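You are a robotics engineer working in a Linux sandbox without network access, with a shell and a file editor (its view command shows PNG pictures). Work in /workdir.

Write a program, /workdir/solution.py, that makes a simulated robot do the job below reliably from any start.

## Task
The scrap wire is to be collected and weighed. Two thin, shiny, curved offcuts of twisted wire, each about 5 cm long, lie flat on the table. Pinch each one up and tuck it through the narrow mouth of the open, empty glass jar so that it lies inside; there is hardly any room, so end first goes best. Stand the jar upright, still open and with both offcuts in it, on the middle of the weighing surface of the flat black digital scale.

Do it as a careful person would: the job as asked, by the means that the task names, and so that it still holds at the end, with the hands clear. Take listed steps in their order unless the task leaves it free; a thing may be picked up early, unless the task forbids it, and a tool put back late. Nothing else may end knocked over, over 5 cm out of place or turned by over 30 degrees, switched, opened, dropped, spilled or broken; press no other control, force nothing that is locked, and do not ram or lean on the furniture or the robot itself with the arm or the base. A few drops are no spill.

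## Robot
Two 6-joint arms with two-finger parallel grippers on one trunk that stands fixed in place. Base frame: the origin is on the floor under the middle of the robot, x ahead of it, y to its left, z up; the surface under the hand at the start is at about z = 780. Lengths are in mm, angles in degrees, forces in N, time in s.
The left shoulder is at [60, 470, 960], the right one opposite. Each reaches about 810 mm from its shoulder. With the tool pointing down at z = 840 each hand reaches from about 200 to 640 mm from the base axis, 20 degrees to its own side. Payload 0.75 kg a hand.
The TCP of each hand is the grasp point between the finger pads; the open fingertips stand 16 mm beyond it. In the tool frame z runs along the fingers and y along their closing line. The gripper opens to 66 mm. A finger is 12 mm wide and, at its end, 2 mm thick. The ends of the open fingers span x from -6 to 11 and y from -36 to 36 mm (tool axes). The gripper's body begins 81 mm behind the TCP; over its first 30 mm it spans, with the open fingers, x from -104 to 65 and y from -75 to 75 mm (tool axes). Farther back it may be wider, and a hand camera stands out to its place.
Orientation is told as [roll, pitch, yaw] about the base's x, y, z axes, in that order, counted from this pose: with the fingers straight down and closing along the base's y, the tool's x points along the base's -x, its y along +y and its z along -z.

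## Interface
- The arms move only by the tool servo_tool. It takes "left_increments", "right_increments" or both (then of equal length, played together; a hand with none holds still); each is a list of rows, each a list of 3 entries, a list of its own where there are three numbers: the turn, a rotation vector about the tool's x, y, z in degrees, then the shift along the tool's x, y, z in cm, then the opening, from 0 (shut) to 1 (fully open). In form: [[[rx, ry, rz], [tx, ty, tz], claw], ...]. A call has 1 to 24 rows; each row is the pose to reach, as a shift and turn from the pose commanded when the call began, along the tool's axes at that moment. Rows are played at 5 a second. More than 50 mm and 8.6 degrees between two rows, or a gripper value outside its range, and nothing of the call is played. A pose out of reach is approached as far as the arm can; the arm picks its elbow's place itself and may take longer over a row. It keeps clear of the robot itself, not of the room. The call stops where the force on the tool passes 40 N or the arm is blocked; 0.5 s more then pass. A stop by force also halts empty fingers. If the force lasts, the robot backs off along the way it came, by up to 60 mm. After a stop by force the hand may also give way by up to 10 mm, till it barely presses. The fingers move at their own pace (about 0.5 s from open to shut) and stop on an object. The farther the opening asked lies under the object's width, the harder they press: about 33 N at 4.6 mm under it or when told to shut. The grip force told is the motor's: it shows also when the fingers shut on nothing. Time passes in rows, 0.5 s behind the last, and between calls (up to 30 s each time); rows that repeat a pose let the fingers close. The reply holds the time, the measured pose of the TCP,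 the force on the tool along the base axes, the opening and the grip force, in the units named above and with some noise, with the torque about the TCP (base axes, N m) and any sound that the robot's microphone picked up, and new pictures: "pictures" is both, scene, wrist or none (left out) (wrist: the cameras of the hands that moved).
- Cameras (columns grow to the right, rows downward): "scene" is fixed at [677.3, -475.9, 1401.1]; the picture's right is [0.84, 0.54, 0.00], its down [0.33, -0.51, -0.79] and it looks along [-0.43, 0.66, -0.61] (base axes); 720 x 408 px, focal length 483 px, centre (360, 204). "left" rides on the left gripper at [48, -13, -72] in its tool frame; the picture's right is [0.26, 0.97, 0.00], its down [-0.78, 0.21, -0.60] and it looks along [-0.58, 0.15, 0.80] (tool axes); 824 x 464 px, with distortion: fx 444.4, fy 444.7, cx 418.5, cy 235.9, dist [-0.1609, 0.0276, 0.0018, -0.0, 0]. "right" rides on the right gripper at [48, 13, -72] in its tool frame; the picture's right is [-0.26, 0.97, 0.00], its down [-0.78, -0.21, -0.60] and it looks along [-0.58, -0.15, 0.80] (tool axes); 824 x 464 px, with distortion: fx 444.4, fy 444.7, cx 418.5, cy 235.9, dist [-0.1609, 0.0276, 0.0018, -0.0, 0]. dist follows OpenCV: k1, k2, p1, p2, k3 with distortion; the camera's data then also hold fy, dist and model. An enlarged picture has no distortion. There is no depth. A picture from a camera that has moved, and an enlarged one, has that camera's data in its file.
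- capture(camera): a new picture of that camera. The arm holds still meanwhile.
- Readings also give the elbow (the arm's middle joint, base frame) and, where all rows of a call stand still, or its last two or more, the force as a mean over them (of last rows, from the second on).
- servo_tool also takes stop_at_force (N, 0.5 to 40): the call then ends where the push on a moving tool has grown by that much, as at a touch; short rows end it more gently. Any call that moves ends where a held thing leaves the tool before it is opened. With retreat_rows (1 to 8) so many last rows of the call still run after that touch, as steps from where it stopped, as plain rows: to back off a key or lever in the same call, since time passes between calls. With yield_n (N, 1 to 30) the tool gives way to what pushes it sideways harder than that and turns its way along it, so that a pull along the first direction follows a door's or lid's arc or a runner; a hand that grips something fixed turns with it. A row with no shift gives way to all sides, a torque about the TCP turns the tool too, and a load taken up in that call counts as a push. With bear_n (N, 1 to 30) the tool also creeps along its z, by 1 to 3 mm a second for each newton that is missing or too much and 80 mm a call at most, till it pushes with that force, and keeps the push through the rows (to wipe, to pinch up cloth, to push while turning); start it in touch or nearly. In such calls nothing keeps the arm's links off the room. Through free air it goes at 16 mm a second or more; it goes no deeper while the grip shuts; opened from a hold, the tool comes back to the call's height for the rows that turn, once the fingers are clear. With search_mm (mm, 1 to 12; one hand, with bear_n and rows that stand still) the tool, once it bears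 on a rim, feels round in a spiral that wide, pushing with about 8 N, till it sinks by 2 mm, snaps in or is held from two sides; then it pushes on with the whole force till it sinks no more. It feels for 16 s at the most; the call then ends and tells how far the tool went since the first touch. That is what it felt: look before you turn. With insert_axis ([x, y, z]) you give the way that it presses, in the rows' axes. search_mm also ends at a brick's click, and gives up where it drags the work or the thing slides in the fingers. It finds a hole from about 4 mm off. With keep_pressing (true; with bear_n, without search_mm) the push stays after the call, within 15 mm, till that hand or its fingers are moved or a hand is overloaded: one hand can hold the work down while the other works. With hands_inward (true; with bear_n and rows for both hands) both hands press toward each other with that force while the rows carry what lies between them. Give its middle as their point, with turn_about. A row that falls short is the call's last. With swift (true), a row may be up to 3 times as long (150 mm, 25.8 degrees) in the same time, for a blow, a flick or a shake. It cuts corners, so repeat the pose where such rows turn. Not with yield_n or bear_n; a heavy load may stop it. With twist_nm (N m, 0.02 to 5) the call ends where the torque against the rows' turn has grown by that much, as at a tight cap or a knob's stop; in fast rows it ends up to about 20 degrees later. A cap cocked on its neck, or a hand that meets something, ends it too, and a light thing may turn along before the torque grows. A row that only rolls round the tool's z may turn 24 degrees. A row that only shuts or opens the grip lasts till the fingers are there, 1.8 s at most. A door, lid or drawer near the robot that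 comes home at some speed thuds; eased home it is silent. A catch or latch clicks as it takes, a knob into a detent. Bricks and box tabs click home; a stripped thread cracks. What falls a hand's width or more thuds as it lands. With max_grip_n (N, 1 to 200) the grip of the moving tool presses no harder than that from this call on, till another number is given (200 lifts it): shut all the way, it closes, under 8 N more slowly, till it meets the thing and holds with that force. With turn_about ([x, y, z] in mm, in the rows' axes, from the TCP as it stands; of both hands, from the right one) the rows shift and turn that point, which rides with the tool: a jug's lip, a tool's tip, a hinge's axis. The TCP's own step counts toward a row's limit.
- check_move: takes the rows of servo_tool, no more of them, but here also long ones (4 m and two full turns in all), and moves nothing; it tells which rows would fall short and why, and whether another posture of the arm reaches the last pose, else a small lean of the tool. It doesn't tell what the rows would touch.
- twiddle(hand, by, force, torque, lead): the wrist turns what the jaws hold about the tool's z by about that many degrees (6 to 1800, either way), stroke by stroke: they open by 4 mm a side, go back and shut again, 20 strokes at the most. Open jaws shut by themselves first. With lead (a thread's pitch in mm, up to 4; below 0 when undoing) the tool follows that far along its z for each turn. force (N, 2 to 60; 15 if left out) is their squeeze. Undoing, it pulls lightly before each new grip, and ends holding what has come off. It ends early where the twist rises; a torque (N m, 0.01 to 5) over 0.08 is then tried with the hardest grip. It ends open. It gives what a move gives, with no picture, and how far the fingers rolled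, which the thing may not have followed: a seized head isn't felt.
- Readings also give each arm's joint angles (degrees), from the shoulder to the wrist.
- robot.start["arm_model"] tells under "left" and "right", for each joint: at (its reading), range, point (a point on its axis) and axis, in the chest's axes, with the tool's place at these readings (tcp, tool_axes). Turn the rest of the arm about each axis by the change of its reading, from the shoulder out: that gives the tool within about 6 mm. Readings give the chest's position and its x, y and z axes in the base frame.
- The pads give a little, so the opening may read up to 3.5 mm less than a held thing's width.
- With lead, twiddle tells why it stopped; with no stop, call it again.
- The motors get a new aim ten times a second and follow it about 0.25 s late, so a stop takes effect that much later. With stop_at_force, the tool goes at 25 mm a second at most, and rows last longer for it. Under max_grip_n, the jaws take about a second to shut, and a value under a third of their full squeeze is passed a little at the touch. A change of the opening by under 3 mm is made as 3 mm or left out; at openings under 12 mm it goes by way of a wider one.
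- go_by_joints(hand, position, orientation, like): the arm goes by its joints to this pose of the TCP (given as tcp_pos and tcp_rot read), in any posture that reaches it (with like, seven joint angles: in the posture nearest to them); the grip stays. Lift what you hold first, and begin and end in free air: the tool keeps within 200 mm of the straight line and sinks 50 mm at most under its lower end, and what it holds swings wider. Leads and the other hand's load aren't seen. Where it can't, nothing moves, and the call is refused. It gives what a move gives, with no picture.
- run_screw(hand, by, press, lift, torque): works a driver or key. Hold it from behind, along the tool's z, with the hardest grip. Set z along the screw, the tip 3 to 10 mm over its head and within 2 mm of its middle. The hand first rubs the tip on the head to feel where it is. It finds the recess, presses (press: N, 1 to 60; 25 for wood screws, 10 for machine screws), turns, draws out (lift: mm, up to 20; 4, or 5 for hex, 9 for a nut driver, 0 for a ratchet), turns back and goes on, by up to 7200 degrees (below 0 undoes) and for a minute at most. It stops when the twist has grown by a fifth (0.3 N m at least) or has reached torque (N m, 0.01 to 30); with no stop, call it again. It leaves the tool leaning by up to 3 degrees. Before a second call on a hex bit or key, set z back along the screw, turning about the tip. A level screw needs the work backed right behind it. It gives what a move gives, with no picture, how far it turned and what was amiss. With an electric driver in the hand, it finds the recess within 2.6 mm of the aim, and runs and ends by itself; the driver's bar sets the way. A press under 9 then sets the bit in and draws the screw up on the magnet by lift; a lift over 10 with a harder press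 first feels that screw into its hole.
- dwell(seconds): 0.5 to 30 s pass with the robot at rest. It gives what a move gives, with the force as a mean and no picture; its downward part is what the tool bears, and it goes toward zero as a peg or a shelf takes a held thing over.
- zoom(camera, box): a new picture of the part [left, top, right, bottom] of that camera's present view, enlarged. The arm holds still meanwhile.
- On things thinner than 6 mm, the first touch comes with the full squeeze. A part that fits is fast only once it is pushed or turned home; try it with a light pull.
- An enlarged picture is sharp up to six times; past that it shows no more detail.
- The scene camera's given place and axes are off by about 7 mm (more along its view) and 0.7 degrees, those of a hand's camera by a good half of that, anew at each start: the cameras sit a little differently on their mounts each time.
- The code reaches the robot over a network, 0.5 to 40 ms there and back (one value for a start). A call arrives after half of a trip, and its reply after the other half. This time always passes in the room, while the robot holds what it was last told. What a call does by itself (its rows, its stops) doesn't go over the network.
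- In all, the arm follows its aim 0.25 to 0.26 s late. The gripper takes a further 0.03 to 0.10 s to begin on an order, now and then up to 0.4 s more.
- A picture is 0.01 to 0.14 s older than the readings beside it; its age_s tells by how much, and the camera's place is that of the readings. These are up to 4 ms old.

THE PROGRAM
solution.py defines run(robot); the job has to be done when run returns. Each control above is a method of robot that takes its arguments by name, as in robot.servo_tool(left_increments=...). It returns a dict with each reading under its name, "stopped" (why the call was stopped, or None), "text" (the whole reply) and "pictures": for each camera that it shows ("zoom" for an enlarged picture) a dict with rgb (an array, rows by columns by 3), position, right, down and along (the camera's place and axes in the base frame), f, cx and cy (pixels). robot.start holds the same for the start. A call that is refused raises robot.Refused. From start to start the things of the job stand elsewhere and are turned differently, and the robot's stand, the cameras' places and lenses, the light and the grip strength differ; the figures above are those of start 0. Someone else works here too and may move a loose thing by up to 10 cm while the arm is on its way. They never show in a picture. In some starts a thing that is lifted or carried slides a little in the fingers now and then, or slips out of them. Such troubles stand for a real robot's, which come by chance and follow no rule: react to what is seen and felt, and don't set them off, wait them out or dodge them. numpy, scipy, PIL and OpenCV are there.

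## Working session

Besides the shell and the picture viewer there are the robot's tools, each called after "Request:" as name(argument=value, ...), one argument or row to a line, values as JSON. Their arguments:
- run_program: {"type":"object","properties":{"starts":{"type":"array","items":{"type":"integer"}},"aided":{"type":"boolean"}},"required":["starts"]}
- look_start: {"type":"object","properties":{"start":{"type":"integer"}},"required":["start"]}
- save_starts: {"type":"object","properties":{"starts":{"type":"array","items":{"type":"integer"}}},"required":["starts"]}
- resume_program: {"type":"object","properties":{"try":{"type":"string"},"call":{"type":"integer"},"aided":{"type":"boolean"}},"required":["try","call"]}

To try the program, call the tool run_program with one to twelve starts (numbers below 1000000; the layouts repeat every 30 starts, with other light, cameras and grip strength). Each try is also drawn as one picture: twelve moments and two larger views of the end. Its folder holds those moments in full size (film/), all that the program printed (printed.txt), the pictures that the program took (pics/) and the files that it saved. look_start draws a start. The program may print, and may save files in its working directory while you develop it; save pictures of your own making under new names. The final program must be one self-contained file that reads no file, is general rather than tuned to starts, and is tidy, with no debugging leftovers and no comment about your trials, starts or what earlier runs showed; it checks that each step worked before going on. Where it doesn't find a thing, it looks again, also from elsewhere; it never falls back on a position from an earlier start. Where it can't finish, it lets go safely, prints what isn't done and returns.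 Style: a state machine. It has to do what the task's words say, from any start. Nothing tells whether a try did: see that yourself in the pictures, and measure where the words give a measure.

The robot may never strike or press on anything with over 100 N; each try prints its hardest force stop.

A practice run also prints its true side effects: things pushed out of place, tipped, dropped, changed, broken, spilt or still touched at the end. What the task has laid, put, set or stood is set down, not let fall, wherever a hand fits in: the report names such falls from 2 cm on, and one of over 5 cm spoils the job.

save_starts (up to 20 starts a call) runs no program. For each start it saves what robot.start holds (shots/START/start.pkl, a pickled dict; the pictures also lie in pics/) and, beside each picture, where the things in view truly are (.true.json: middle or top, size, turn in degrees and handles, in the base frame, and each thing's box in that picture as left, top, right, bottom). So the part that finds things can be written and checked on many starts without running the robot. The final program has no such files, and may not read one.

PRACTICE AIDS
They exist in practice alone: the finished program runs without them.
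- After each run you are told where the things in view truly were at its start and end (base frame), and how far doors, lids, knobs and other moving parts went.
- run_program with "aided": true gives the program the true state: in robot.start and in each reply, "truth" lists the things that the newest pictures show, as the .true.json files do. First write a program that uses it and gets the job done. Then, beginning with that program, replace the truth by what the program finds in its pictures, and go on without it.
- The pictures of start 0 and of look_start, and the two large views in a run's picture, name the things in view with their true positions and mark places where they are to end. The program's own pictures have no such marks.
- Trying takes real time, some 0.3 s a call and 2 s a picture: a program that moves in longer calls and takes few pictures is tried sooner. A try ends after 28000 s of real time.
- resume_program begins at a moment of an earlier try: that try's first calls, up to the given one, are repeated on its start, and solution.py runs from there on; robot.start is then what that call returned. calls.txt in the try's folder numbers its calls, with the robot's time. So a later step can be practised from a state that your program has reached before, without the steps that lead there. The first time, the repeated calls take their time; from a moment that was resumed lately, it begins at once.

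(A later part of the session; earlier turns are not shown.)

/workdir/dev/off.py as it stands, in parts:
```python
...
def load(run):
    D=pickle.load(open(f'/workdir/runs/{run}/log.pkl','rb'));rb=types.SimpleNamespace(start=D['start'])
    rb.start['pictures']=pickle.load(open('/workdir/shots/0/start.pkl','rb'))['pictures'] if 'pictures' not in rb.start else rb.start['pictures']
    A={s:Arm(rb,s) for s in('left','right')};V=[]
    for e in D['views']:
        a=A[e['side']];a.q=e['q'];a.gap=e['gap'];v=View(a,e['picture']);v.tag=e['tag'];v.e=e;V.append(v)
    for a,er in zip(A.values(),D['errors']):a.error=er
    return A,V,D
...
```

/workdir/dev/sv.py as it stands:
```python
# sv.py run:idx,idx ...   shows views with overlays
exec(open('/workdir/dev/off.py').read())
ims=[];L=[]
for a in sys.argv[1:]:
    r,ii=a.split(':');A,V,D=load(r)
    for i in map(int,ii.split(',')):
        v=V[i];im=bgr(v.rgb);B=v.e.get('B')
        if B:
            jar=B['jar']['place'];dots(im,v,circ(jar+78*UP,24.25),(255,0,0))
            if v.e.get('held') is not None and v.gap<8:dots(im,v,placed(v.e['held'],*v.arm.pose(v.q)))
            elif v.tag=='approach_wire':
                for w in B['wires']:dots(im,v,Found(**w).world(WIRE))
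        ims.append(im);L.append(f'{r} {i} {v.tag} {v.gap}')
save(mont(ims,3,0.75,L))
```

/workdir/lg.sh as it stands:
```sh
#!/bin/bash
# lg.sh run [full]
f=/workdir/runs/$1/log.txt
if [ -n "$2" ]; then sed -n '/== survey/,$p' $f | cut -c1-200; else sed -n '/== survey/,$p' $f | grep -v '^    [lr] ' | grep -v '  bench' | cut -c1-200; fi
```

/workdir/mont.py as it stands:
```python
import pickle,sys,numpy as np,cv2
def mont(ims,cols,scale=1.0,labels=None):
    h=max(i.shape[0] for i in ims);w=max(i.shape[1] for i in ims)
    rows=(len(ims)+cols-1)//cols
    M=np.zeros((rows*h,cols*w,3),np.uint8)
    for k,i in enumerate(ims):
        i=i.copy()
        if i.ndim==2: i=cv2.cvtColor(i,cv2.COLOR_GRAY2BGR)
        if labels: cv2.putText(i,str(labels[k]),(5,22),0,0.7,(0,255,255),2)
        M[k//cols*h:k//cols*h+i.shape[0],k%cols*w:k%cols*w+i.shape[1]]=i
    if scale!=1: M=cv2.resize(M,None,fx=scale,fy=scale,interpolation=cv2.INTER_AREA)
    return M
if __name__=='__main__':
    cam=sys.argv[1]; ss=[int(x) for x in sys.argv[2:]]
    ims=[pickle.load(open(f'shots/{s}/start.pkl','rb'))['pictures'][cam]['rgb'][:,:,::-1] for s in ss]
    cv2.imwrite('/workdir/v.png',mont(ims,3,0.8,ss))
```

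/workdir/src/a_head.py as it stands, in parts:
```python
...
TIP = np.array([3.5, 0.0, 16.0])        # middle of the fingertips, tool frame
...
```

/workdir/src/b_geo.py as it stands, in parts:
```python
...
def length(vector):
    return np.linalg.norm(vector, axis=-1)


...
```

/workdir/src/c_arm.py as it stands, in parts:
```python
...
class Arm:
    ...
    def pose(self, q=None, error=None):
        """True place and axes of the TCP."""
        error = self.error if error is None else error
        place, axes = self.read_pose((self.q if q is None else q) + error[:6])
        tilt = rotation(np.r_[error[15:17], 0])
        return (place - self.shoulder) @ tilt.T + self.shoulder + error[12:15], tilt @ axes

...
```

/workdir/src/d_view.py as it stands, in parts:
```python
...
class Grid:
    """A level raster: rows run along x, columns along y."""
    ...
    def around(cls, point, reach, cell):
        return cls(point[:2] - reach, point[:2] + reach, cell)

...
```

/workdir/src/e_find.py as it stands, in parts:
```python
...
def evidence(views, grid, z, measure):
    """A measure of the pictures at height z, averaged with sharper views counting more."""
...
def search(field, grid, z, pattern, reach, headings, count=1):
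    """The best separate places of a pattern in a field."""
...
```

Request:
run_program(
  starts=[36,39,45,51,57,33,37,42],
)

```text
start 36: the program ran to its end; ended at 258 s after 143 calls; force stops 0; side effects: none; picture: runs/011_start36/film.png
truly, at the start (base frame, mm): twisted copper offcut middle [435.0, -139.0, 781.0], turned 169.0 degrees; empty bead jar middle [371.0, 101.0, 826.0], turned 100.0 degrees; twisted brass offcut middle [290.0, 57.0, 781.0], turned -1.0 degrees; bead scale pan top [438.0, 300.0, 798.0], turned -90.0 degrees; lid of the empty bead jar middle [320.0, -50.0, 787.0], turned -90.0 degrees; bead scale tare button middle [334.0, 245.0, 799.0], slid to -0.0 (shut 0.0, open 2.0); bead scale middle [420.0, 300.0, 789.0], turned -90.0 degrees; coiler crank middle [605.0, 362.0, 899.0], turned to 0.0 degrees (shut 0.0, open 360.0); tree pendant in its resin mould middle [605.0, 5.0, 786.0], turned -90.0 degrees; coiler reel middle [678.0, 450.0, 820.0], turned to 0.0 degrees (shut 0.0, open 360.0); bead dish middle [700.0, 250.0, 806.0], turned -90.0 degrees
truly, at the end (base frame, mm): twisted copper offcut middle [455.0, 294.0, 803.0], turned 72.0 degrees; empty bead jar middle [439.0, 299.0, 844.0], turned 125.0 degrees; twisted brass offcut middle [435.0, 294.0, 805.0], turned -45.0 degrees; bead scale pan top [438.0, 300.0, 798.0], turned -90.0 degrees; coiler crank middle [605.0, 362.0, 899.0], turned to 0.0 degrees (shut 0.0, open 360.0); bead scale middle [420.0, 300.0, 789.0], turned -90.0 degrees; flat copper tree middle [608.0, -461.0, 821.0], turned -90.0 degrees; bead scale tare button middle [334.0, 245.0, 799.0], slid to -0.0 (shut 0.0, open 2.0); trailing bead plant middle [603.0, -347.0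, 837.0], turned -90.0 degrees; little copper tree middle [611.0, -553.0, 820.0], turned -90.0 degrees; small bead plant middle [592.0, -635.0, 815.0], turned -90.0 degrees; lime bead wisteria middle [712.0, -494.0, 850.0], turned -90.0 degrees; mixed chip tree middle [710.0, -367.0, 843.0], turned -90.0 degrees; bronze bead tree middle [698.0, -587.0, 820.0], turned -90.0 degrees; black chip tree middle [676.0, -687.0, 838.0], turned -90.0 degrees
truly, parts that move: bead scale tare button slides from 0 (shut) to 2 (open) mm: -0 at the start, -0 to -0 on the way, -0 at the end; coiler crank turns from 0 (shut) to 360 (open) degrees: 0 at the start, 0 to 0 on the way, 0 at the end; coiler reel turns from 0 (shut) to 360 (open) degrees: 0 at the start, 0 to 0 on the way, 0 at the end
PINCH: stopped in row 3 (right hand): the held thing left the tool; the commanded pose is 
Done.
cali surv choo appr pinc aim tuck coun choo appr pinc reco surv choo appr pinc aim tuck coun choo gras carr insp coun

start 39: the program crashed; ended at 511 s after 350 calls; force stops 0; side effects: jar empty tipped; picture: runs/011_start39/film.png
truly, at the start (base frame, mm): twisted copper offcut middle [539.0, 31.0, 781.0], turned 134.0 degrees; empty bead jar middle [457.0, 102.0, 826.0], turned 149.0 degrees; twisted brass offcut middle [578.0, -49.0, 781.0], turned -80.0 degrees; bead scale pan top [488.0, 250.0, 798.0], turned -90.0 degrees; bead scale tare button middle [384.0, 195.0, 799.0], slid to -0.0 (shut 0.0, open 2.0); bead scale middle [470.0, 250.0, 789.0], turned -90.0 degrees; lid of the empty bead jar middle [370.0, -100.0, 787.0], turned -90.0 degrees; coiler crank middle [655.0, 312.0, 899.0], turned to 0.0 degrees (shut 0.0, open 360.0)
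truly, at the end (base frame, mm): twisted copper offcut middle [426.0, 48.0, 786.0], turned 92.0 degrees; empty bead jar middle [426.0, 46.0, 810.0], turned 178.0 degrees; twisted brass offcut middle [578.0, -49.0, 781.0], turned -80.0 degrees; bead scale pan top [488.0, 250.0, 798.0], turned -90.0 degrees; bead scale tare button middle [384.0, 195.0, 799.0], slid to -0.0 (shut 0.0, open 2.0); bead scale middle [470.0, 250.0, 789.0], turned -90.0 degrees; coiler crank middle [655.0, 312.0, 899.0], turned to 0.0 degrees (shut 0.0, open 360.0); lid of the empty bead jar middle [370.0, -100.0, 787.0], turned -90.0 degrees; tree pendant in its resin mould middle [655.0, -45.0, 786.0], turned -90.0 degrees; pliers middle [721.0, 32.0, 788.0], turned 0.0 degrees; bead dish middle [750.0, 200.0, 806.0], turned -90.0 degrees; coiler reel middle [728.0, 400.0, 820.0], turned to 0.0 degrees (shut 0.0, open 360.0); trailing bead plant middle [653.0, -397.0, 837.0], turned -90.0 degrees; flat copper tree middle [658.0, -511.0, 821.0], turned -90.0 degrees; half-twisted copper tree middle [760.0, -55.0, 845.0], turned -90.0 degrees; little copper tree middle [661.0, -603.0, 820.0], turned -90.0 degrees
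truly, parts that move: bead scale tare button slides from 0 (shut) to 2 (open) mm: -0 at the start, -0 to -0 on the way, -0 at the end; coiler crank turns from 0 (shut) to 360 (open) degrees: 0 at the start, 0 to 0 on the way, 0 at the end; coiler reel turns from 0 (shut) to 360 (open) degrees: 0 at the start, 0 to 0 on the way, 0 at the end; turntable switch slides from 0 (shut) to 16 (open) mm: 0 at the start, 0 to 0 on the way, 0 at the end
CARRY: stopped in row 4 (left hand): the held thing left the tool; the commanded pose is n
CARRY: stopped in row 6 (left hand): the held thing left the tool; the commanded pose is n
cali surv choo gras carr insp coun choo appr pinc aim tuck coun choo gras carr insp coun choo gras carr insp coun choo gras carr reco surv choo gras carr insp coun choo gras carr insp coun choo gras carr insp coun choo gras carr insp coun choo gras carr insp coun choo gras carr reco surv choo gras carr insp coun choo gras carr insp coun choo gras
Traceback (most recent call last):
  File "solution.py", line 1222, in run
    try:job.run()
        ~~~~~~~^^
  File "solution.py", line 920, in run
    self.finish(state is State.DONE)
    ~~~~~~~~~~~^^^^^^^^^^^^^^^^^^^^^
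  File "solution.py", line 1158, in finish
    self.travel(self.arm, Arm.PARK)
    ~~~~~~~~~~~^^^^^^^^^^^^^^^^^^^^
  File "solution.py", line 944, in travel
    arm.follow(list(path))
    ~~~~~~~~~~^^^^^^^^^^^^
  File "solution.py", line 260, in follow
    self._play(commands + commands[-1:])
    ~~~~~~~~~~^^^^^^^^^^^^^^^^^^^^^^^^^^
  File "solution.py", line 1180, in _pl2
    try:_pl(self,commands,**o)
        ~~~^^^^^^^^^^^^^^^^^^^
  File "solution.py", line 242, in _play
    raise Blocked(reply["stopped"] or "out of reach")
<run_path>.Blocked: stopped in row 9 (left hand): the held thing left the tool; the commanded pose is now the measured one

start 45: the program ran to its end; ended at 166 s after 99 calls; force stops 0; side effects: none; picture: runs/011_start45/film.png
truly, at the start (base frame, mm): twisted copper offcut middle [535.0, 54.0, 781.0], turned -169.0 degrees; empty bead jar middle [435.0, 140.0, 826.0], turned -116.0 degrees; twisted brass offcut middle [418.0, -94.0, 781.0], turned -81.0 degrees; bead scale pan top [438.0, 300.0, 798.0], turned -90.0 degrees; lid of the empty bead jar middle [320.0, -50.0, 787.0], turned -90.0 degrees; bead scale tare button middle [334.0, 245.0, 799.0], slid to -0.0 (shut 0.0, open 2.0); bead scale middle [420.0, 300.0, 789.0], turned -90.0 degrees; coiler crank middle [605.0, 362.0, 899.0], turned to 0.0 degrees (shut 0.0, open 360.0); tree pendant in its resin mould middle [605.0, 5.0, 786.0], turned -90.0 degrees; coiler reel middle [678.0, 450.0, 820.0], turned to 0.0 degrees (shut 0.0, open 360.0); bead dish middle [700.0, 250.0, 806.0], turned -90.0 degrees
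truly, at the end (base frame, mm): twisted copper offcut middle [426.0, 298.0, 806.0], turned 105.0 degrees; empty bead jar middle [437.0, 302.0, 844.0], turned -98.0 degrees; twisted brass offcut middle [439.0, 301.0, 803.0], turned 34.0 degrees; bead scale pan top [438.0, 300.0, 798.0], turned -90.0 degrees; coiler crank middle [605.0, 362.0, 899.0], turned to 0.0 degrees (shut 0.0, open 360.0); bead scale middle [420.0, 300.0, 789.0], turned -90.0 degrees; flat copper tree middle [608.0, -461.0, 821.0], turned -90.0 degrees; bead scale tare button middle [334.0, 245.0, 799.0], slid to -0.0 (shut 0.0, open 2.0); trailing bead plant middle [603.0, -347.0, 837.0], turned -90.0 degrees; little copper tree middle [611.0, -554.0, 820.0], turned -90.0 degrees; small bead plant middle [592.0, -636.0, 815.0], turned -90.0 degrees; coiler reel middle [678.0, 450.0, 820.0], turned to 0.0 degrees (shut 0.0, open 360.0); lime bead wisteria middle [712.0, -494.0, 850.0], turned -90.0 degrees; mixed chip tree middle [710.0, -367.0, 843.0], turned -90.0 degrees; bronze bead tree middle [698.0, -587.0, 820.0], turned -90.0 degrees; black chip tree middle [676.0, -687.0, 838.0], turned -90.0 degrees
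truly, parts that move: bead scale tare button slides from 0 (shut) to 2 (open) mm: -0 at the start, -0 to -0 on the way, -0 at the end; coiler crank turns from 0 (shut) to 360 (open) degrees: 0 at the start, 0 to 0 on the way, 0 at the end; coiler reel turns from 0 (shut) to 360 (open) degrees: 0 at the start, 0 to 0 on the way, 0 at the end; turntable switch slides from 0 (shut) to 16 (open) mm: 0 at the start, 0 to 0 on the way, 0 at the end
Done.
cali surv choo appr pinc aim tuck coun choo appr pinc aim tuck coun choo gras carr insp coun

start 51: the program ran to its end; ended at 377 s after 236 calls; force stops 0; side effects: none; picture: runs/011_start51/film.png
truly, at the start (base frame, mm): twisted copper offcut middle [385.0, -66.0, 781.0], turned -46.0 degrees; empty bead jar middle [441.0, 102.0, 826.0], turned 84.0 degrees; twisted brass offcut middle [512.0, -1.0, 781.0], turned -58.0 degrees; bead scale pan top [438.0, 250.0, 798.0], turned -90.0 degrees; lid of the empty bead jar middle [320.0, -100.0, 787.0], turned -90.0 degrees; bead scale tare button middle [334.0, 195.0, 799.0], slid to -0.0 (shut 0.0, open 2.0); bead scale middle [420.0, 250.0, 789.0], turned -90.0 degrees; coiler crank middle [605.0, 312.0, 899.0], turned to 0.0 degrees (shut 0.0, open 360.0); tree pendant in its resin mould middle [605.0, -45.0, 786.0], turned -90.0 degrees
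truly, at the end (base frame, mm): twisted copper offcut middle [440.0, 249.0, 803.0], turned 56.0 degrees; empty bead jar middle [439.0, 251.0, 844.0], turned 93.0 degrees; twisted brass offcut middle [439.0, 248.0, 805.0], turned -162.0 degrees; bead scale pan top [438.0, 250.0, 798.0], turned -90.0 degrees; coiler crank middle [605.0, 312.0, 899.0], turned to 0.0 degrees (shut 0.0, open 360.0); trailing bead plant middle [603.0, -397.0, 837.0], turned -90.0 degrees; bead scale middle [420.0, 250.0, 789.0], turned -90.0 degrees; flat copper tree middle [608.0, -511.0, 821.0], turned -90.0 degrees; little copper tree middle [611.0, -604.0, 820.0], turned -90.0 degrees; bead scale tare button middle [334.0, 195.0, 799.0], slid to -0.0 (shut 0.0, open 2.0); coiler reel middle [678.0, 400.0, 820.0], turned to 0.0 degrees (shut 0.0, open 360.0); mixed chip tree middle [710.0, -417.0, 843.0], turned -90.0 degrees; small bead plant middle [592.0, -686.0, 815.0], turned -90.0 degrees; lime bead wisteria middle [712.0, -544.0, 850.0], turned -90.0 degrees; dusting brush middle [605.0, 680.0, 788.0], turned -90.0 degrees; turquoise sapling set in fresh resin middle [688.0, 568.0, 830.0], turned -90.0 degrees
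truly, parts that move: bead scale tare button slides from 0 (shut) to 2 (open) mm: -0 at the start, -0 to -0 on the way, -0 at the end; coiler crank turns from 0 (shut) to 360 (open) degrees: 0 at the start, 0 to 0 on the way, 0 at the end; coiler reel turns from 0 (shut) to 360 (open) degrees: 0 at the start, 0 to 0 on the way, 0 at the end; turntable switch slides from 0 (shut) to 16 (open) mm: 0 at the start, 0 to 0 on the way, 0 at the end
CARRY: stopped in row 6 (left hand): the held thing left the tool; the commanded pose is n
Done.
cali surv choo appr pinc aim tuck coun choo gras carr reco surv choo gras carr insp coun choo appr pinc appr pinc appr pinc appr pinc appr pinc appr pinc appr pinc appr pinc appr choo appr pinc aim tuck coun choo gras carr insp coun

start 57: the program ran to its end; ended at 221 s after 124 calls; force stops 0; side effects: none; picture: runs/011_start57/film.png
truly, at the start (base frame, mm): twisted copper offcut middle [537.0, -184.0, 781.0], turned 106.0 degrees; empty bead jar middle [454.0, 56.0, 826.0], turned 87.0 degrees; twisted brass offcut middle [370.0, 54.0, 781.0], turned -40.0 degrees; bead scale pan top [438.0, 250.0, 798.0], turned -90.0 degrees; lid of the empty bead jar middle [320.0, -100.0, 787.0], turned -90.0 degrees; bead scale tare button middle [334.0, 195.0, 799.0], slid to -0.0 (shut 0.0, open 2.0); bead scale middle [420.0, 250.0, 789.0], turned -90.0 degrees; coiler crank middle [605.0, 312.0, 899.0], turned to 0.0 degrees (shut 0.0, open 360.0); tree pendant in its resin mould middle [605.0, -45.0, 786.0], turned -90.0 degrees
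truly, at the end (base frame, mm): twisted copper offcut middle [427.0, 235.0, 803.0], turned -31.0 degrees; empty bead jar middle [437.0, 250.0, 844.0], turned 103.0 degrees; twisted brass offcut middle [443.0, 248.0, 803.0], turned -124.0 degrees; bead scale pan top [438.0, 250.0, 798.0], turned -90.0 degrees; trailing bead plant middle [603.0, -397.0, 837.0], turned -90.0 degrees; flat copper tree middle [608.0, -511.0, 821.0], turned -90.0 degrees; bead scale middle [420.0, 250.0, 789.0], turned -90.0 degrees; little copper tree middle [611.0, -604.0, 820.0], turned -90.0 degrees; bead scale tare button middle [334.0, 195.0, 799.0], slid to -0.0 (shut 0.0, open 2.0); small bead plant middle [592.0, -686.0, 815.0], turned -90.0 degrees; mixed chip tree middle [710.0, -417.0, 843.0], turned -90.0 degrees; lime bead wisteria middle [712.0, -544.0, 850.0], turned -90.0 degrees; lacy copper tree middle [651.0, -289.0, 846.0], turned -90.0 degrees
truly, parts that move: bead scale tare button slides from 0 (shut) to 2 (open) mm: -0 at the start, -0 to -0 on the way, -0 at the end; coiler crank turns from 0 (shut) to 360 (open) degrees: 0 at the start, 0 to 0 on the way, 0 at the end; coiler reel turns from 0 (shut) to 360 (open) degrees: 0 at the start, 0 to 0 on the way, 0 at the end; turntable switch slides from 0 (shut) to 16 (open) mm: 0 at the start, 0 to 0 on the way, 0 at the end
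Done.
cali surv choo appr pinc aim tuck coun choo appr pinc appr pinc appr pinc appr pinc aim tuck coun choo gras carr insp coun

start 33: the program ran to its end; ended at 186 s after 105 calls; force stops 0; side effects: none; picture: runs/011_start33/film.png
truly, at the start (base frame, mm): twisted copper offcut middle [545.0, 67.0, 781.0], turned -111.0 degrees; empty bead jar middle [399.0, 50.0, 826.0], turned -137.0 degrees; twisted brass offcut middle [483.0, 15.0, 781.0], turned -73.0 degrees; bead scale pan top [488.0, 250.0, 798.0], turned -90.0 degrees; lid of the empty bead jar middle [370.0, -100.0, 787.0], turned -90.0 degrees; bead scale tare button middle [384.0, 195.0, 799.0], slid to -0.0 (shut 0.0, open 2.0); bead scale middle [470.0, 250.0, 789.0], turned -90.0 degrees; coiler crank middle [655.0, 312.0, 899.0], turned to 0.0 degrees (shut 0.0, open 360.0)
truly, at the end (base frame, mm): twisted copper offcut middle [493.0, 257.0, 803.0], turned 1.0 degrees; empty bead jar middle [490.0, 247.0, 844.0], turned -113.0 degrees; twisted brass offcut middle [492.0, 245.0, 803.0], turned 11.0 degrees; bead scale pan top [488.0, 250.0, 798.0], turned -90.0 degrees; bead scale middle [470.0, 250.0, 789.0], turned -90.0 degrees; trailing bead plant middle [653.0, -397.0, 837.0], turned -90.0 degrees; flat copper tree middle [658.0, -511.0, 821.0], turned -90.0 degrees; bead scale tare button middle [384.0, 195.0, 799.0], slid to -0.0 (shut 0.0, open 2.0); little copper tree middle [661.0, -603.0, 820.0], turned -90.0 degrees; small bead plant middle [642.0, -685.0, 815.0], turned -90.0 degrees
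truly, parts that move: bead scale tare button slides from 0 (shut) to 2 (open) mm: -0 at the start, -0 to -0 on the way, -0 at the end; coiler crank turns from 0 (shut) to 360 (open) degrees: 0 at the start, 0 to 0 on the way, 0 at the end; coiler reel turns from 0 (shut) to 360 (open) degrees: 0 at the start, 0 to 0 on the way, 0 at the end; turntable switch slides from 0 (shut) to 16 (open) mm: 0 at the start, 0 to 0 on the way, 0 at the end
Done.
cali surv choo appr pinc aim tuck coun choo appr pinc aim tuck coun choo gras carr insp coun

start 37: the program ran to its end; ended at 255 s after 145 calls; force stops 0; side effects: none; picture: runs/011_start37/film.png
truly, at the start (base frame, mm): twisted copper offcut middle [330.0, -12.0, 781.0], turned 58.0 degrees; empty bead jar middle [406.0, 14.0, 826.0], turned 165.0 degrees; twisted brass offcut middle [496.0, -43.0, 781.0], turned -93.0 degrees; bead scale pan top [438.0, 250.0, 798.0], turned -90.0 degrees; bead scale tare button middle [334.0, 195.0, 799.0], slid to -0.0 (shut 0.0, open 2.0); lid of the empty bead jar middle [320.0, -100.0, 787.0], turned -90.0 degrees; bead scale middle [420.0, 250.0, 789.0], turned -90.0 degrees; coiler crank middle [605.0, 312.0, 899.0], turned to 0.0 degrees (shut 0.0, open 360.0); tree pendant in its resin mould middle [605.0, -45.0, 786.0], turned -90.0 degrees
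truly, at the end (base frame, mm): twisted copper offcut middle [435.0, 247.0, 803.0], turned -133.0 degrees; empty bead jar middle [436.0, 247.0, 844.0], turned -172.0 degrees; twisted brass offcut middle [436.0, 241.0, 805.0], turned 151.0 degrees; bead scale pan top [438.0, 250.0, 798.0], turned -90.0 degrees; coiler crank middle [605.0, 312.0, 899.0], turned to 0.0 degrees (shut 0.0, open 360.0); trailing bead plant middle [603.0, -397.0, 837.0], turned -90.0 degrees; flat copper tree middle [608.0, -511.0, 821.0], turned -90.0 degrees; bead scale middle [420.0, 250.0, 789.0], turned -90.0 degrees; little copper tree middle [611.0, -604.0, 820.0], turned -90.0 degrees; bead scale tare button middle [334.0, 195.0, 799.0], slid to -0.0 (shut 0.0, open 2.0); coiler reel middle [678.0, 400.0, 820.0], turned to 0.0 degrees (shut 0.0, open 360.0); mixed chip tree middle [710.0, -417.0, 843.0], turned -90.0 degrees; small bead plant middle [592.0, -686.0, 815.0], turned -90.0 degrees; lime bead wisteria middle [712.0, -544.0, 850.0], turned -90.0 degrees; lacy copper tree middle [651.0, -289.0, 846.0], turned -90.0 degrees
truly, parts that move: bead scale tare button slides from 0 (shut) to 2 (open) mm: -0 at the start, -0 to -0 on the way, -0 at the end; coiler crank turns from 0 (shut) to 360 (open) degrees: 0 at the start, 0 to 0 on the way, 0 at the end; coiler reel turns from 0 (shut) to 360 (open) degrees: 0 at the start, 0 to 0 on the way, 0 at the end; turntable switch slides from 0 (shut) to 16 (open) mm: 0 at the start, 0 to 0 on the way, 0 at the end
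CARRY: stopped in row 6 (left hand): the held thing left the tool; the commanded pose is n
Done.
cali surv choo appr pinc aim tuck coun choo appr pinc aim tuck coun choo gras carr reco surv choo gras carr insp coun

start 42: the program ran to its end; ended at 185 s after 104 calls; force stops 0; side effects: none; picture: runs/011_start42/film.png
truly, at the start (base frame, mm): twisted copper offcut middle [466.0, -164.0, 781.0], turned -137.0 degrees; empty bead jar middle [413.0, 91.0, 826.0], turned -169.0 degrees; twisted brass offcut middle [500.0, -59.0, 781.0], turned -100.0 degrees; bead scale pan top [438.0, 250.0, 798.0], turned -90.0 degrees; lid of the empty bead jar middle [320.0, -100.0, 787.0], turned -90.0 degrees; bead scale tare button middle [334.0, 195.0, 799.0], slid to -0.0 (shut 0.0, open 2.0); bead scale middle [420.0, 250.0, 789.0], turned -90.0 degrees; coiler crank middle [605.0, 312.0, 899.0], turned to 0.0 degrees (shut 0.0, open 360.0); tree pendant in its resin mould middle [605.0, -45.0, 786.0], turned -90.0 degrees; lacy copper tree middle [651.0, -289.0, 846.0], turned -90.0 degrees; trailing bead plant middle [603.0, -397.0, 837.0], turned -90.0 degrees
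truly, at the end (base frame, mm): twisted copper offcut middle [432.0, 240.0, 803.0], turned 127.0 degrees; empty bead jar middle [438.0, 246.0, 844.0], turned -152.0 degrees; twisted brass offcut middle [443.0, 247.0, 805.0], turned 94.0 degrees; bead scale pan top [438.0, 250.0, 798.0], turned -90.0 degrees; coiler crank middle [605.0, 312.0, 899.0], turned to 0.0 degrees (shut 0.0, open 360.0); trailing bead plant middle [603.0, -397.0, 837.0], turned -90.0 degrees; bead scale middle [420.0, 250.0, 789.0], turned -90.0 degrees; flat copper tree middle [608.0, -511.0, 821.0], turned -90.0 degrees; little copper tree middle [611.0, -603.0, 820.0], turned -90.0 degrees; bead scale tare button middle [334.0, 195.0, 799.0], slid to -0.0 (shut 0.0, open 2.0); coiler reel middle [678.0, 400.0, 820.0], turned to 0.0 degrees (shut 0.0, open 360.0); mixed chip tree middle [710.0, -417.0, 843.0], turned -90.0 degrees; small bead plant middle [592.0, -685.0, 815.0], turned -90.0 degrees; lime bead wisteria middle [712.0, -544.0, 850.0], turned -90.0 degrees; lacy copper tree middle [651.0, -289.0, 846.0], turned -90.0 degrees
truly, parts that move: bead scale tare button slides from 0 (shut) to 2 (open) mm: -0 at the start, -0 to -0 on the way, -0 at the end; coiler crank turns from 0 (shut) to 360 (open) degrees: 0 at the start, 0 to 0 on the way, 0 at the end; coiler reel turns from 0 (shut) to 360 (open) degrees: 0 at the start, 0 to 0 on the way, 0 at the end; turntable switch slides from 0 (shut) to 16 (open) mm: 0 at the start, 0 to 0 on the way, 0 at the end
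Done.
cali surv choo appr pinc aim tuck coun choo appr pinc aim tuck coun choo gras carr insp coun
```

```bash
cd /workdir && for r in 011_start37 011_start51 011_start39; do echo $r; ./lg.sh $r 1 | grep -B12 -A2 -m1 BLOCKED | cut -c1-170; done; ./lg.sh 011_start39 | grep -E "find_jar|BLOCK|== grasp|pinch " | head -40 | cut -c1-80
```

```text
011_start37
  look 26 left grasp_jar
   find_jar [([407.7, 12.2, 780.0], 0, np.float64(0.64))]
    l 2 tcp [403.5  19.1 896.1] q [ 50.4  33.6  74.2   7.2  54.2 156.1] lead [ 0.1 -0.2  0.   0.  -0.3 -0.3] gap 66.0 F [ 3. -3.  6.]
    l 2 tcp [407.1  18.9 897.4] q [ 50.1  33.8  73.7   7.2  54.2 155.7] lead [-0.1 -0.5 -0.7  0.1 -0.3  0. ] gap 66.0 F [-12.  13.  -2.]
    l 2 tcp [404.7  19.2 895.5] q [ 50.3  33.8  74.    7.3  54.3 156.3] lead [ 0.2 -2.1  0.3  0.1 -0.3  0.3] gap 66.0 F [ 11. -12.  -0.]
    l 5 tcp [402.8  21.3 869.3] q [ 50.4  35.2  76.6   7.5  50.6 155.5] lead [ 0.1 -0.3 -0.4  0.3 -0.2 -0.4] gap 66.0 F [-3.  4.  4.]
    l 1 tcp [403.4  21.6 869.2] q [ 50.3  35.3  76.5   7.3  50.7 155.5] lead [-0.  -1.1 -0.4  0.  -0.1  0. ] gap 66.0 F [-5.  5. -1.]
    l 4 tcp [403.8  21.1 870.1] q [ 50.3  35.2  76.6   7.3  50.3 155.6] lead [-0.  -1.  -0.5  0.   0.2 -0.1] gap 47.3 F [ 0. -1.  1.]
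  look 27 left grasp_jar
== carry inside 2
    l 7 tcp [403.2  22.2 893.4] q [ 50.4  33.7  74.2   6.7  54.9 156.5] lead [-0.1 -2.7 -1.2 -0.2  0.4  0.2] gap 46.1 F [ -1.  -1. -10.]
  look 28 left carry
  BLOCKED stopped in row 6 (left hand): the held thing left the tool; the commanded pose is now the measured one | time_s: 160.6 left_tcp_pos: [413.6, 103.9, 894.1] left_
    l 18 tcp [414.6 100.4 894.1] q [ 44.1  24.1  90.6   6.4  48.2 157.4] lead [0. 0. 0. 0. 0. 0.] gap 0.0 F [-1.  1. -0.]
== recover inside 2
011_start51
   wires_in_jar [([443.1, 99.0, 786.0], 224, 0.87), ([442.7, 87.8, 786.0], 180, 0.24)]
== choose inside 1
== grasp_jar inside 1
    l 37 tcp [437.6 107.  907.4] q [  44.3   24.6   86.5   -2.7   51.  -157.8] lead [ 0.3 -2.9  0.4 -0.4 -0.4  0. ] gap 66.1 F [ 15. -14.  -2.]
  look 20 left grasp_jar
   find_jar [([443.5, 102.6, 780.0], 0, np.float64(0.68))]
    l 2 tcp [436.7 106.1 895.9] q [  44.4   25.1   88.4   -2.8   47.9 -157.9] lead [ 0.2 -0.2  0.1 -0.6 -0.1  0.8] gap 66.1 F [ 2. -2.  7.]
    l 5 tcp [435.9 107.  871.7] q [  44.6   27.    90.2   -3.9   44.5 -156.4] lead [ 0.1 -0.2 -0.1 -0.  -0.2  0. ] gap 66.1 F [ 2. -1.  7.]
    l 1 tcp [435.6 107.6 871.5] q [  44.5   27.    90.2   -3.8   44.7 -156.6] lead [ 0.  -1.2 -0.5 -0.2 -0.2  0.1] gap 66.1 F [-8.  8. -2.]
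    l 4 tcp [435.8 106.5 872.2] q [  44.6   26.9   90.2   -3.9   44.4 -156.3] lead [-0.1 -1.1 -0.5 -0.   0.1 -0.1] gap 46.1 F [ 3. -4.  1.]
  look 21 left grasp_jar
== carry inside 1
  BLOCKED stopped in row 6 (left hand): the held thing left the tool; the commanded pose is now the measured one | time_s: 114.3 left_tcp_pos: [436.2, 110.1, 903.5] left_
    l 7 tcp [436.2 104.9 901.4] q [  44.6   24.8   87.7   -2.8   48.9 -157.5] lead [0. 0. 0. 0. 0. 0.] gap 0.0 F [ 2. -3.  1.]
== recover inside 1
011_start39
== grasp_jar inside 1
    l 7 tcp [398.2  83.  912.8] q [  51.5   23.1   88.9   -8.1   47.  -157.9] lead [-0.2 -0.3 -0.9  0.4  0.2 -0.4] gap 65.5 F [-13.  14.  -3.]
  look 38 left grasp_jar
   find_jar [([404.0, 79.6, 780.0], 0, np.float64(0.68))]
    l 3 tcp [398.4  83.9 899.3] q [  51.5   24.    90.3   -8.7   44.7 -156.9] lead [-0.2 -0.  -0.   0.  -0.1 -0.2] gap 65.5 F [ 2. -3.  7.]
    l 6 tcp [398.3  84.9 873.6] q [  51.4   26.3   91.9   -9.    41.4 -156.4] lead [-0.  -0.3  0.1 -0.2 -0.4  0.1] gap 65.5 F [ 3. -3.  7.]
    l 1 tcp [398.7  84.5 873.9] q [  51.4   26.2   91.9   -9.1   41.2 -156.3] lead [-0.  -1.5 -0.3  0.2 -0.1 -0.1] gap 65.5 F [ 2. -3. -0.]
    l 4 tcp [398.6  83.7 873.9] q [  51.4   26.2   92.    -8.9   40.9 -156.4] lead [ 0.  -1.5 -0.4 -0.1  0.3 -0. ] gap 46.1 F [-2.  2. -0.]
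  look 39 left grasp_jar
== carry inside 1
    l 7 tcp [398.8  82.8 904.9] q [  51.4   23.7   89.6   -8.    45.5 -157.5] lead [ 0.  -2.9 -0.8  0.1  0.1 -0.3] gap 46.1 F [ -1.   2. -10.]
  look 40 left carry
  BLOCKED stopped in row 4 (left hand): the held thing left the tool; the commanded pose is now the measured one | time_s: 205.2 left_tcp_pos: [401.1, 34.5, 907.3] left_t
    l 4 tcp [398.4  43.7 905.1] q [  53.8   29.2   80.4   -6.9   49.4 -159.5] lead [0. 0. 0. 0. 0. 0.] gap 0.0 F [ 2. -3.  2.]
== recover inside 1
   find_jar [([451.0, 104.9, 780.0], 0, np.float64(0.65))]
   find_jar [([448.4, 107.5, 798.0], 0, np.float64(0.08))]
== grasp_jar inside 0
   find_jar [([451.0, 104.9, 780.0], 0, np.float64(0.7))]
   find_jar [([383.4, 98.0, 780.0], 0, np.float64(0.66))]
  pinch left 0.6 1.1
== pinch inside 0
   find_jar [([383.0, 97.0, 780.0], 0, np.float64(0.61))]
   find_jar [([382.4, 97.4, 780.0], 0, np.float64(0.56))]
   find_jar [([383.4, 98.0, 780.0], 0, np.float64(0.69))]
== grasp_jar inside 1
   find_jar [([383.4, 98.0, 780.0], 0, np.float64(0.71))]
   find_jar [([381.0, 57.6, 780.0], 0, np.float64(0.66))]
== grasp_jar inside 1
   find_jar [([381.0, 58.0, 780.0], 0, np.float64(0.68))]
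   find_jar [([404.0, 79.6, 780.0], 0, np.float64(0.68))]
== grasp_jar inside 1
   find_jar [([404.0, 79.6, 780.0], 0, np.float64(0.68))]
  BLOCKED stopped in row 4 (left hand): the held thing left the tool; the comman
   find_jar [([404.5, 44.5, 780.0], 0, np.float64(0.67))]
   find_jar [([395.9, 48.3, 798.0], 0, np.float64(0.07))]
== grasp_jar inside 1
   find_jar [([404.9, 44.5, 780.0], 0, np.float64(0.67))]
   find_jar [([383.0, 19.0, 780.0], 0, np.float64(0.63))]
== grasp_jar inside 1
   find_jar [([383.0, 19.0, 780.0], 0, np.float64(0.67))]
   find_jar [([382.0, -21.0, 780.0], 0, np.float64(0.63))]
== grasp_jar inside 1
   find_jar [([382.0, -21.0, 780.0], 0, np.float64(0.66))]
   find_jar [([383.6, 19.0, 780.0], 0, np.float64(0.63))]
== grasp_jar inside 1
   find_jar [([383.6, 19.4, 780.0], 0, np.float64(0.66))]
   find_jar [([384.6, -20.0, 780.0], 0, np.float64(0.61))]
== grasp_jar inside 1
   find_jar [([384.6, -20.0, 780.0], 0, np.float64(0.65))]
   find_jar [([383.4, 19.6, 780.0], 0, np.float64(0.64))]
== grasp_jar inside 1
   find_jar [([383.4, 19.6, 780.0], 0, np.float64(0.67))]
  BLOCKED stopped in row 6 (left hand): the held thing left the tool; the comman
   find_jar [([381.6, 20.9, 780.0], 0, np.float64(0.67))]
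```

```bash
cd /workdir && python dev/sv.py 011_start37:26,27,28 011_start51:20,21 011_start39:40; ./lg.sh 011_start39 1 | tail -32 | cut -c1-150; for r in runs/011_* runs/010_* runs/009*; do echo $r $(grep -A12 '== carry' $r/log.txt | grep -o 'gap [0-9.]*' | awk '$2>30 && $2<60 {print $2}' | uniq | tr '\n' ' '); done
```

```text
  look 113 left grasp_jar
   find_jar [([402.6, 78.6, 780.0], 0, np.float64(0.67))]
    l 3 tcp [397.4  82.1 899.6] q [  51.6   24.2   89.8   -8.3   45.3 -157.4] lead [-0.1  0.9  0.5 -0.4 -0.6  0.2] gap 65.9 F [ 3. -3.  6.]
    l 6 tcp [398.   81.8 873.6] q [  51.7   26.5   91.6   -9.2   41.2 -156.4] lead [-0.1  0.7  0.7 -0.1 -0.4 -0. ] gap 65.9 F [ 1. -3.  6.]
    l 1 tcp [398.1  81.6 873.7] q [  51.6   26.4   91.6   -9.    41.  -156.6] lead [ 0.1 -0.3 -0.1 -0.3  0.2  0.3] gap 65.9 F [ 5. -6. -1.]
    l 4 tcp [398.2  81.6 873.7] q [  51.6   26.4   91.6   -9.    41.  -156.6] lead [ 0.1 -0.3 -0.1 -0.3  0.2  0.3] gap 45.0 F [ 6. -8.  0.]
  look 114 left grasp_jar
  BLOCKED stopped in row 9 (left hand): the held thing left the tool; the commanded pose is now the measured one | time_s: 511.2 left_tcp_pos: [439.6,
    l 34 tcp [435.2 166.9 959.2] q [  41.4   16.1   89.7   -6.    56.3 -127.5] lead [0. 0. 0. 0. 0. 0.] gap 0.0 F [ 4. -3.  3.]
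Traceback (most recent call last):
  File "solution.py", line 1222, in run
    try:job.run()
        ~~~~~~~^^
  File "solution.py", line 920, in run
    self.finish(state is State.DONE)
    ~~~~~~~~~~~^^^^^^^^^^^^^^^^^^^^^
  File "solution.py", line 1158, in finish
    self.travel(self.arm, Arm.PARK)
    ~~~~~~~~~~~^^^^^^^^^^^^^^^^^^^^
  File "solution.py", line 944, in travel
    arm.follow(list(path))
    ~~~~~~~~~~^^^^^^^^^^^^
  File "solution.py", line 260, in follow
    self._play(commands + commands[-1:])
    ~~~~~~~~~~^^^^^^^^^^^^^^^^^^^^^^^^^^
  File "solution.py", line 1180, in _pl2
    try:_pl(self,commands,**o)
        ~~~^^^^^^^^^^^^^^^^^^^
  File "solution.py", line 242, in _play
    raise Blocked(reply["stopped"] or "out of reach")
<run_path>.Blocked: stopped in row 9 (left hand): the held thing left the tool; the commanded pose is now the measured one

runs/011_start33 45.2
runs/011_start36 44.7
runs/011_start37 46.1 45.6
runs/011_start39 46.4 46.1 45.7 46.1 45.7 45.4 45.7 45.4 44.6
runs/011_start42 49.2 48.8
runs/011_start45 46.0
runs/011_start51 45.4 45.2 45.4
runs/011_start57 45.9
runs/010_start2 46.6
runs/010_start3 45.3 45.1
runs/010_start5 45.5
runs/010_start6
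runs/010_start8 45.9 45.6
runs/010_start9
runs/009_start0 46.0
runs/009_start1 45.0
```

View /workdir/v.png

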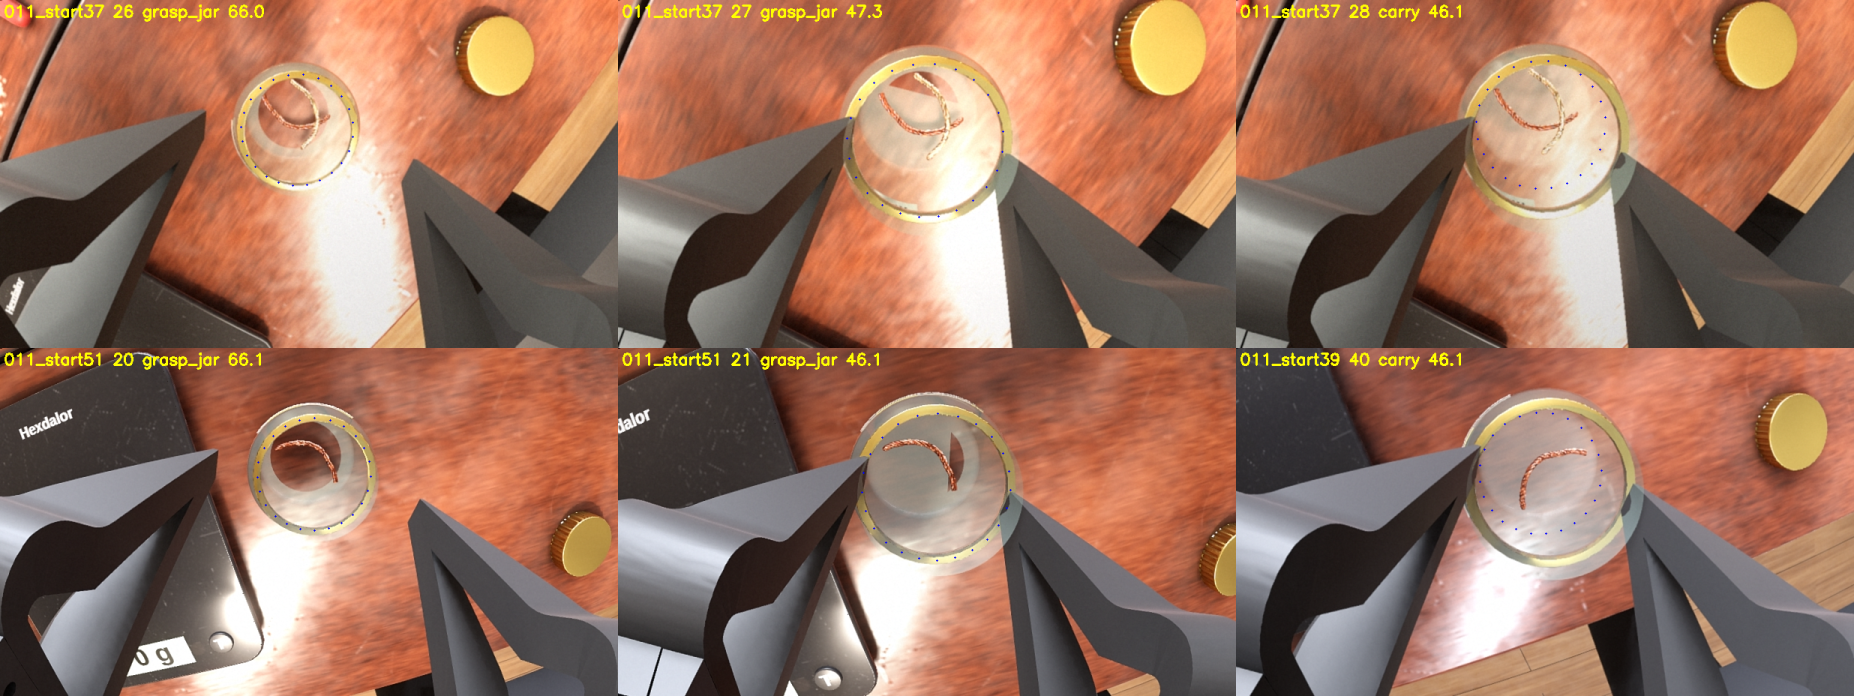

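```bash
cd /workdir && cat > dev/creep.py <<'EOF'
exec(open('/workdir/dev/off.py').read())
def ring3(v):
    pl,ax=v.arm.pose(v.q);tip=pl+ax@TIP;best=None
    for dz in np.arange(-14,8,1.):
        z=tip[2]+dz;g=Grid.around(tip,42,0.5)
        j,=search(evidence([v],g,z,gold),g,z,ring_pattern,33,[0])
        if best is None or j.score>best.score:best=j
    fwd=ax[:,2]*[1,1,0];fwd/=length(fwd);d=best.place-tip
    return f'({d@fwd:4.1f},{d@ax[:,1]:4.1f},{d[2]:4.0f} g{v.gap:.1f})'
for r in sys.argv[1:]:
    A,V,D=load(r);line=''
    for i,v in enumerate(V):
        if v.tag in('grasp_jar','carry') and 35<v.gap<56:
            if v.tag=='grasp_jar':
                if line:print(line)
                line=f'{r} {i} L{np.degrees(np.arccos(-v.arm.pose(v.q)[1][2,2])):.0f} '
            line+=ring3(v)
    print(line)
EOF
python dev/creep.py 011_start{33,36,37,39,42,45,51,57} 010_start{2,3,5,8}
```

```text
011_start33 27 L20 (-2.7,-0.1,  -1 g45.2)(-2.0,-0.3,   0 g45.2)(-2.1,-0.1,  -1 g45.2)(-2.1,-0.1,   0 g45.2)
011_start36 42 L20 (-1.6,-1.3,  -2 g44.7)(-2.3,-1.1,  -2 g44.7)(-1.3,-1.5,  -2 g44.7)(-1.6,-1.2,  -2 g44.7)
011_start37 27 L20 ( 1.6, 0.1,   4 g47.3)( 2.0, 0.3,   2 g46.1)
011_start37 44 L20 (-3.1, 0.8,  -3 g45.6)(-3.1, 0.8,  -3 g45.6)(-3.9,-0.3,  -3 g45.6)(-4.3, 0.7,  -4 g45.6)
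011_start39 15 L20 (-0.4, 0.2,   1 g46.4)(-0.7,-0.2,   2 g46.4)(-0.4, 0.3,   1 g46.4)(-0.7,-0.1,   1 g46.4)
011_start39 27 L20 (-1.1, 0.1,  -2 g46.1)(-1.1, 0.2,  -1 g46.1)(-1.4,-0.2,  -2 g46.1)(-1.4,-0.2,  -1 g46.1)
011_start39 33 L20 (-2.9, 0.3,  -2 g46.1)(-2.6, 0.7,  -2 g46.1)(-3.0, 0.8,  -3 g45.7)(-2.9, 0.1,  -2 g45.7)
011_start39 39 L20 (-1.5, 0.4,  -1 g46.1)(-1.1, 0.1,   0 g46.1)
011_start39 56 L20 (-1.8, 0.1,  -2 g45.4)(-1.7,-0.6,  -1 g45.7)(-2.1,-0.2,  -1 g45.7)(-1.8, 0.2,  -2 g45.4)
011_start39 62 L20 (-1.4,-0.1,  -1 g45.4)(-1.1, 0.2,  -1 g45.4)(-1.4,-0.1,  -1 g45.4)(-1.4,-0.1,  -1 g45.4)
011_start39 68 L21 (-1.8, 0.3,  -3 g45.4)(-1.8, 0.3,  -3 g45.4)(-1.1, 0.3,  -3 g45.4)(-1.8, 0.2,  -3 g45.4)
011_start39 74 L21 (-2.9, 0.4,  -4 g45.4)(-3.2,-0.0,  -4 g45.4)(-3.2, 0.1,  -4 g45.4)(-3.2, 0.1,  -4 g45.4)
011_start39 80 L20 (-1.8, 0.2,  -1 g45.4)(-2.1,-0.1,  -1 g45.4)(-1.8, 0.2,  -1 g45.4)(-1.8, 0.2,   0 g45.4)
011_start39 86 L20 (-2.5, 0.1,   0 g45.4)
011_start39 102 L20 (-1.8, 0.2,   0 g45.4)(-1.8, 0.2,   0 g45.4)(-1.8, 0.1,   0 g45.4)(-2.1,-0.3,   0 g45.4)
011_start39 108 L20 (-2.9, 0.3,  -2 g44.6)(-2.9, 0.3,  -2 g44.6)(-2.6, 0.6,  -2 g44.6)(-2.9, 0.1,  -2 g44.6)
011_start39 114 L20 (-2.9, 0.1,   0 g45.0)
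011_start42 27 L19 ( 0.7,-0.2,   6 g49.6)( 0.7,-0.1,   6 g49.2)( 0.7,-0.7,   6 g49.2)( 0.7,-0.7,   5 g48.8)
011_start45 27 L20 ( 0.1,-1.1,   1 g46.0)(-0.3,-1.4,   1 g46.0)( 0.3,-2.1,   1 g46.0)( 0.2,-1.4,   1 g46.0)
011_start51 21 L20 ( 0.6,-0.9,   1 g46.1)
011_start51 37 L20 (-1.6,-0.8,  -1 g45.4)(-2.0,-0.6,  -2 g45.4)(-2.1,-0.3,  -2 g45.4)(-2.0,-1.0,  -1 g45.2)
011_start51 58 L20 (-1.7,-0.6,   0 g45.4)(-1.5,-1.3,   0 g45.4)(-1.2,-0.7,   0 g45.4)(-1.6,-0.1,   0 g45.4)
011_start57 30 L20 (-0.7,-0.2,  -2 g45.9)(-0.5,-0.8,  -1 g45.9)(-0.5, 0.1,  -2 g45.9)(-0.6,-0.4,  -1 g45.9)
010_start2 31 L20 ( 0.8,-1.3,   2 g46.6)( 1.0,-0.6,   1 g46.6)( 1.0,-0.5,   1 g46.6)( 1.0,-0.4,   1 g46.6)
010_start3 35 L20 (-0.7,-0.9,  -1 g45.1)(-0.7,-0.9,  -1 g45.3)(-0.7,-0.7,  -2 g45.3)(-0.7,-0.7,  -3 g45.1)
010_start5 79 L20 ( 0.4,-0.3,   4 g48.8)( 1.5,-0.4,   1 g45.5)( 1.7, 0.6,   1 g45.5)( 1.2, 0.7,   1 g45.5)
010_start8 27 L20 (-1.9, 1.7,  -1 g45.9)(-1.9, 1.7,  -1 g45.9)(-2.1, 1.6,  -1 g45.6)(-2.6, 1.8,  -1 g45.6)
```

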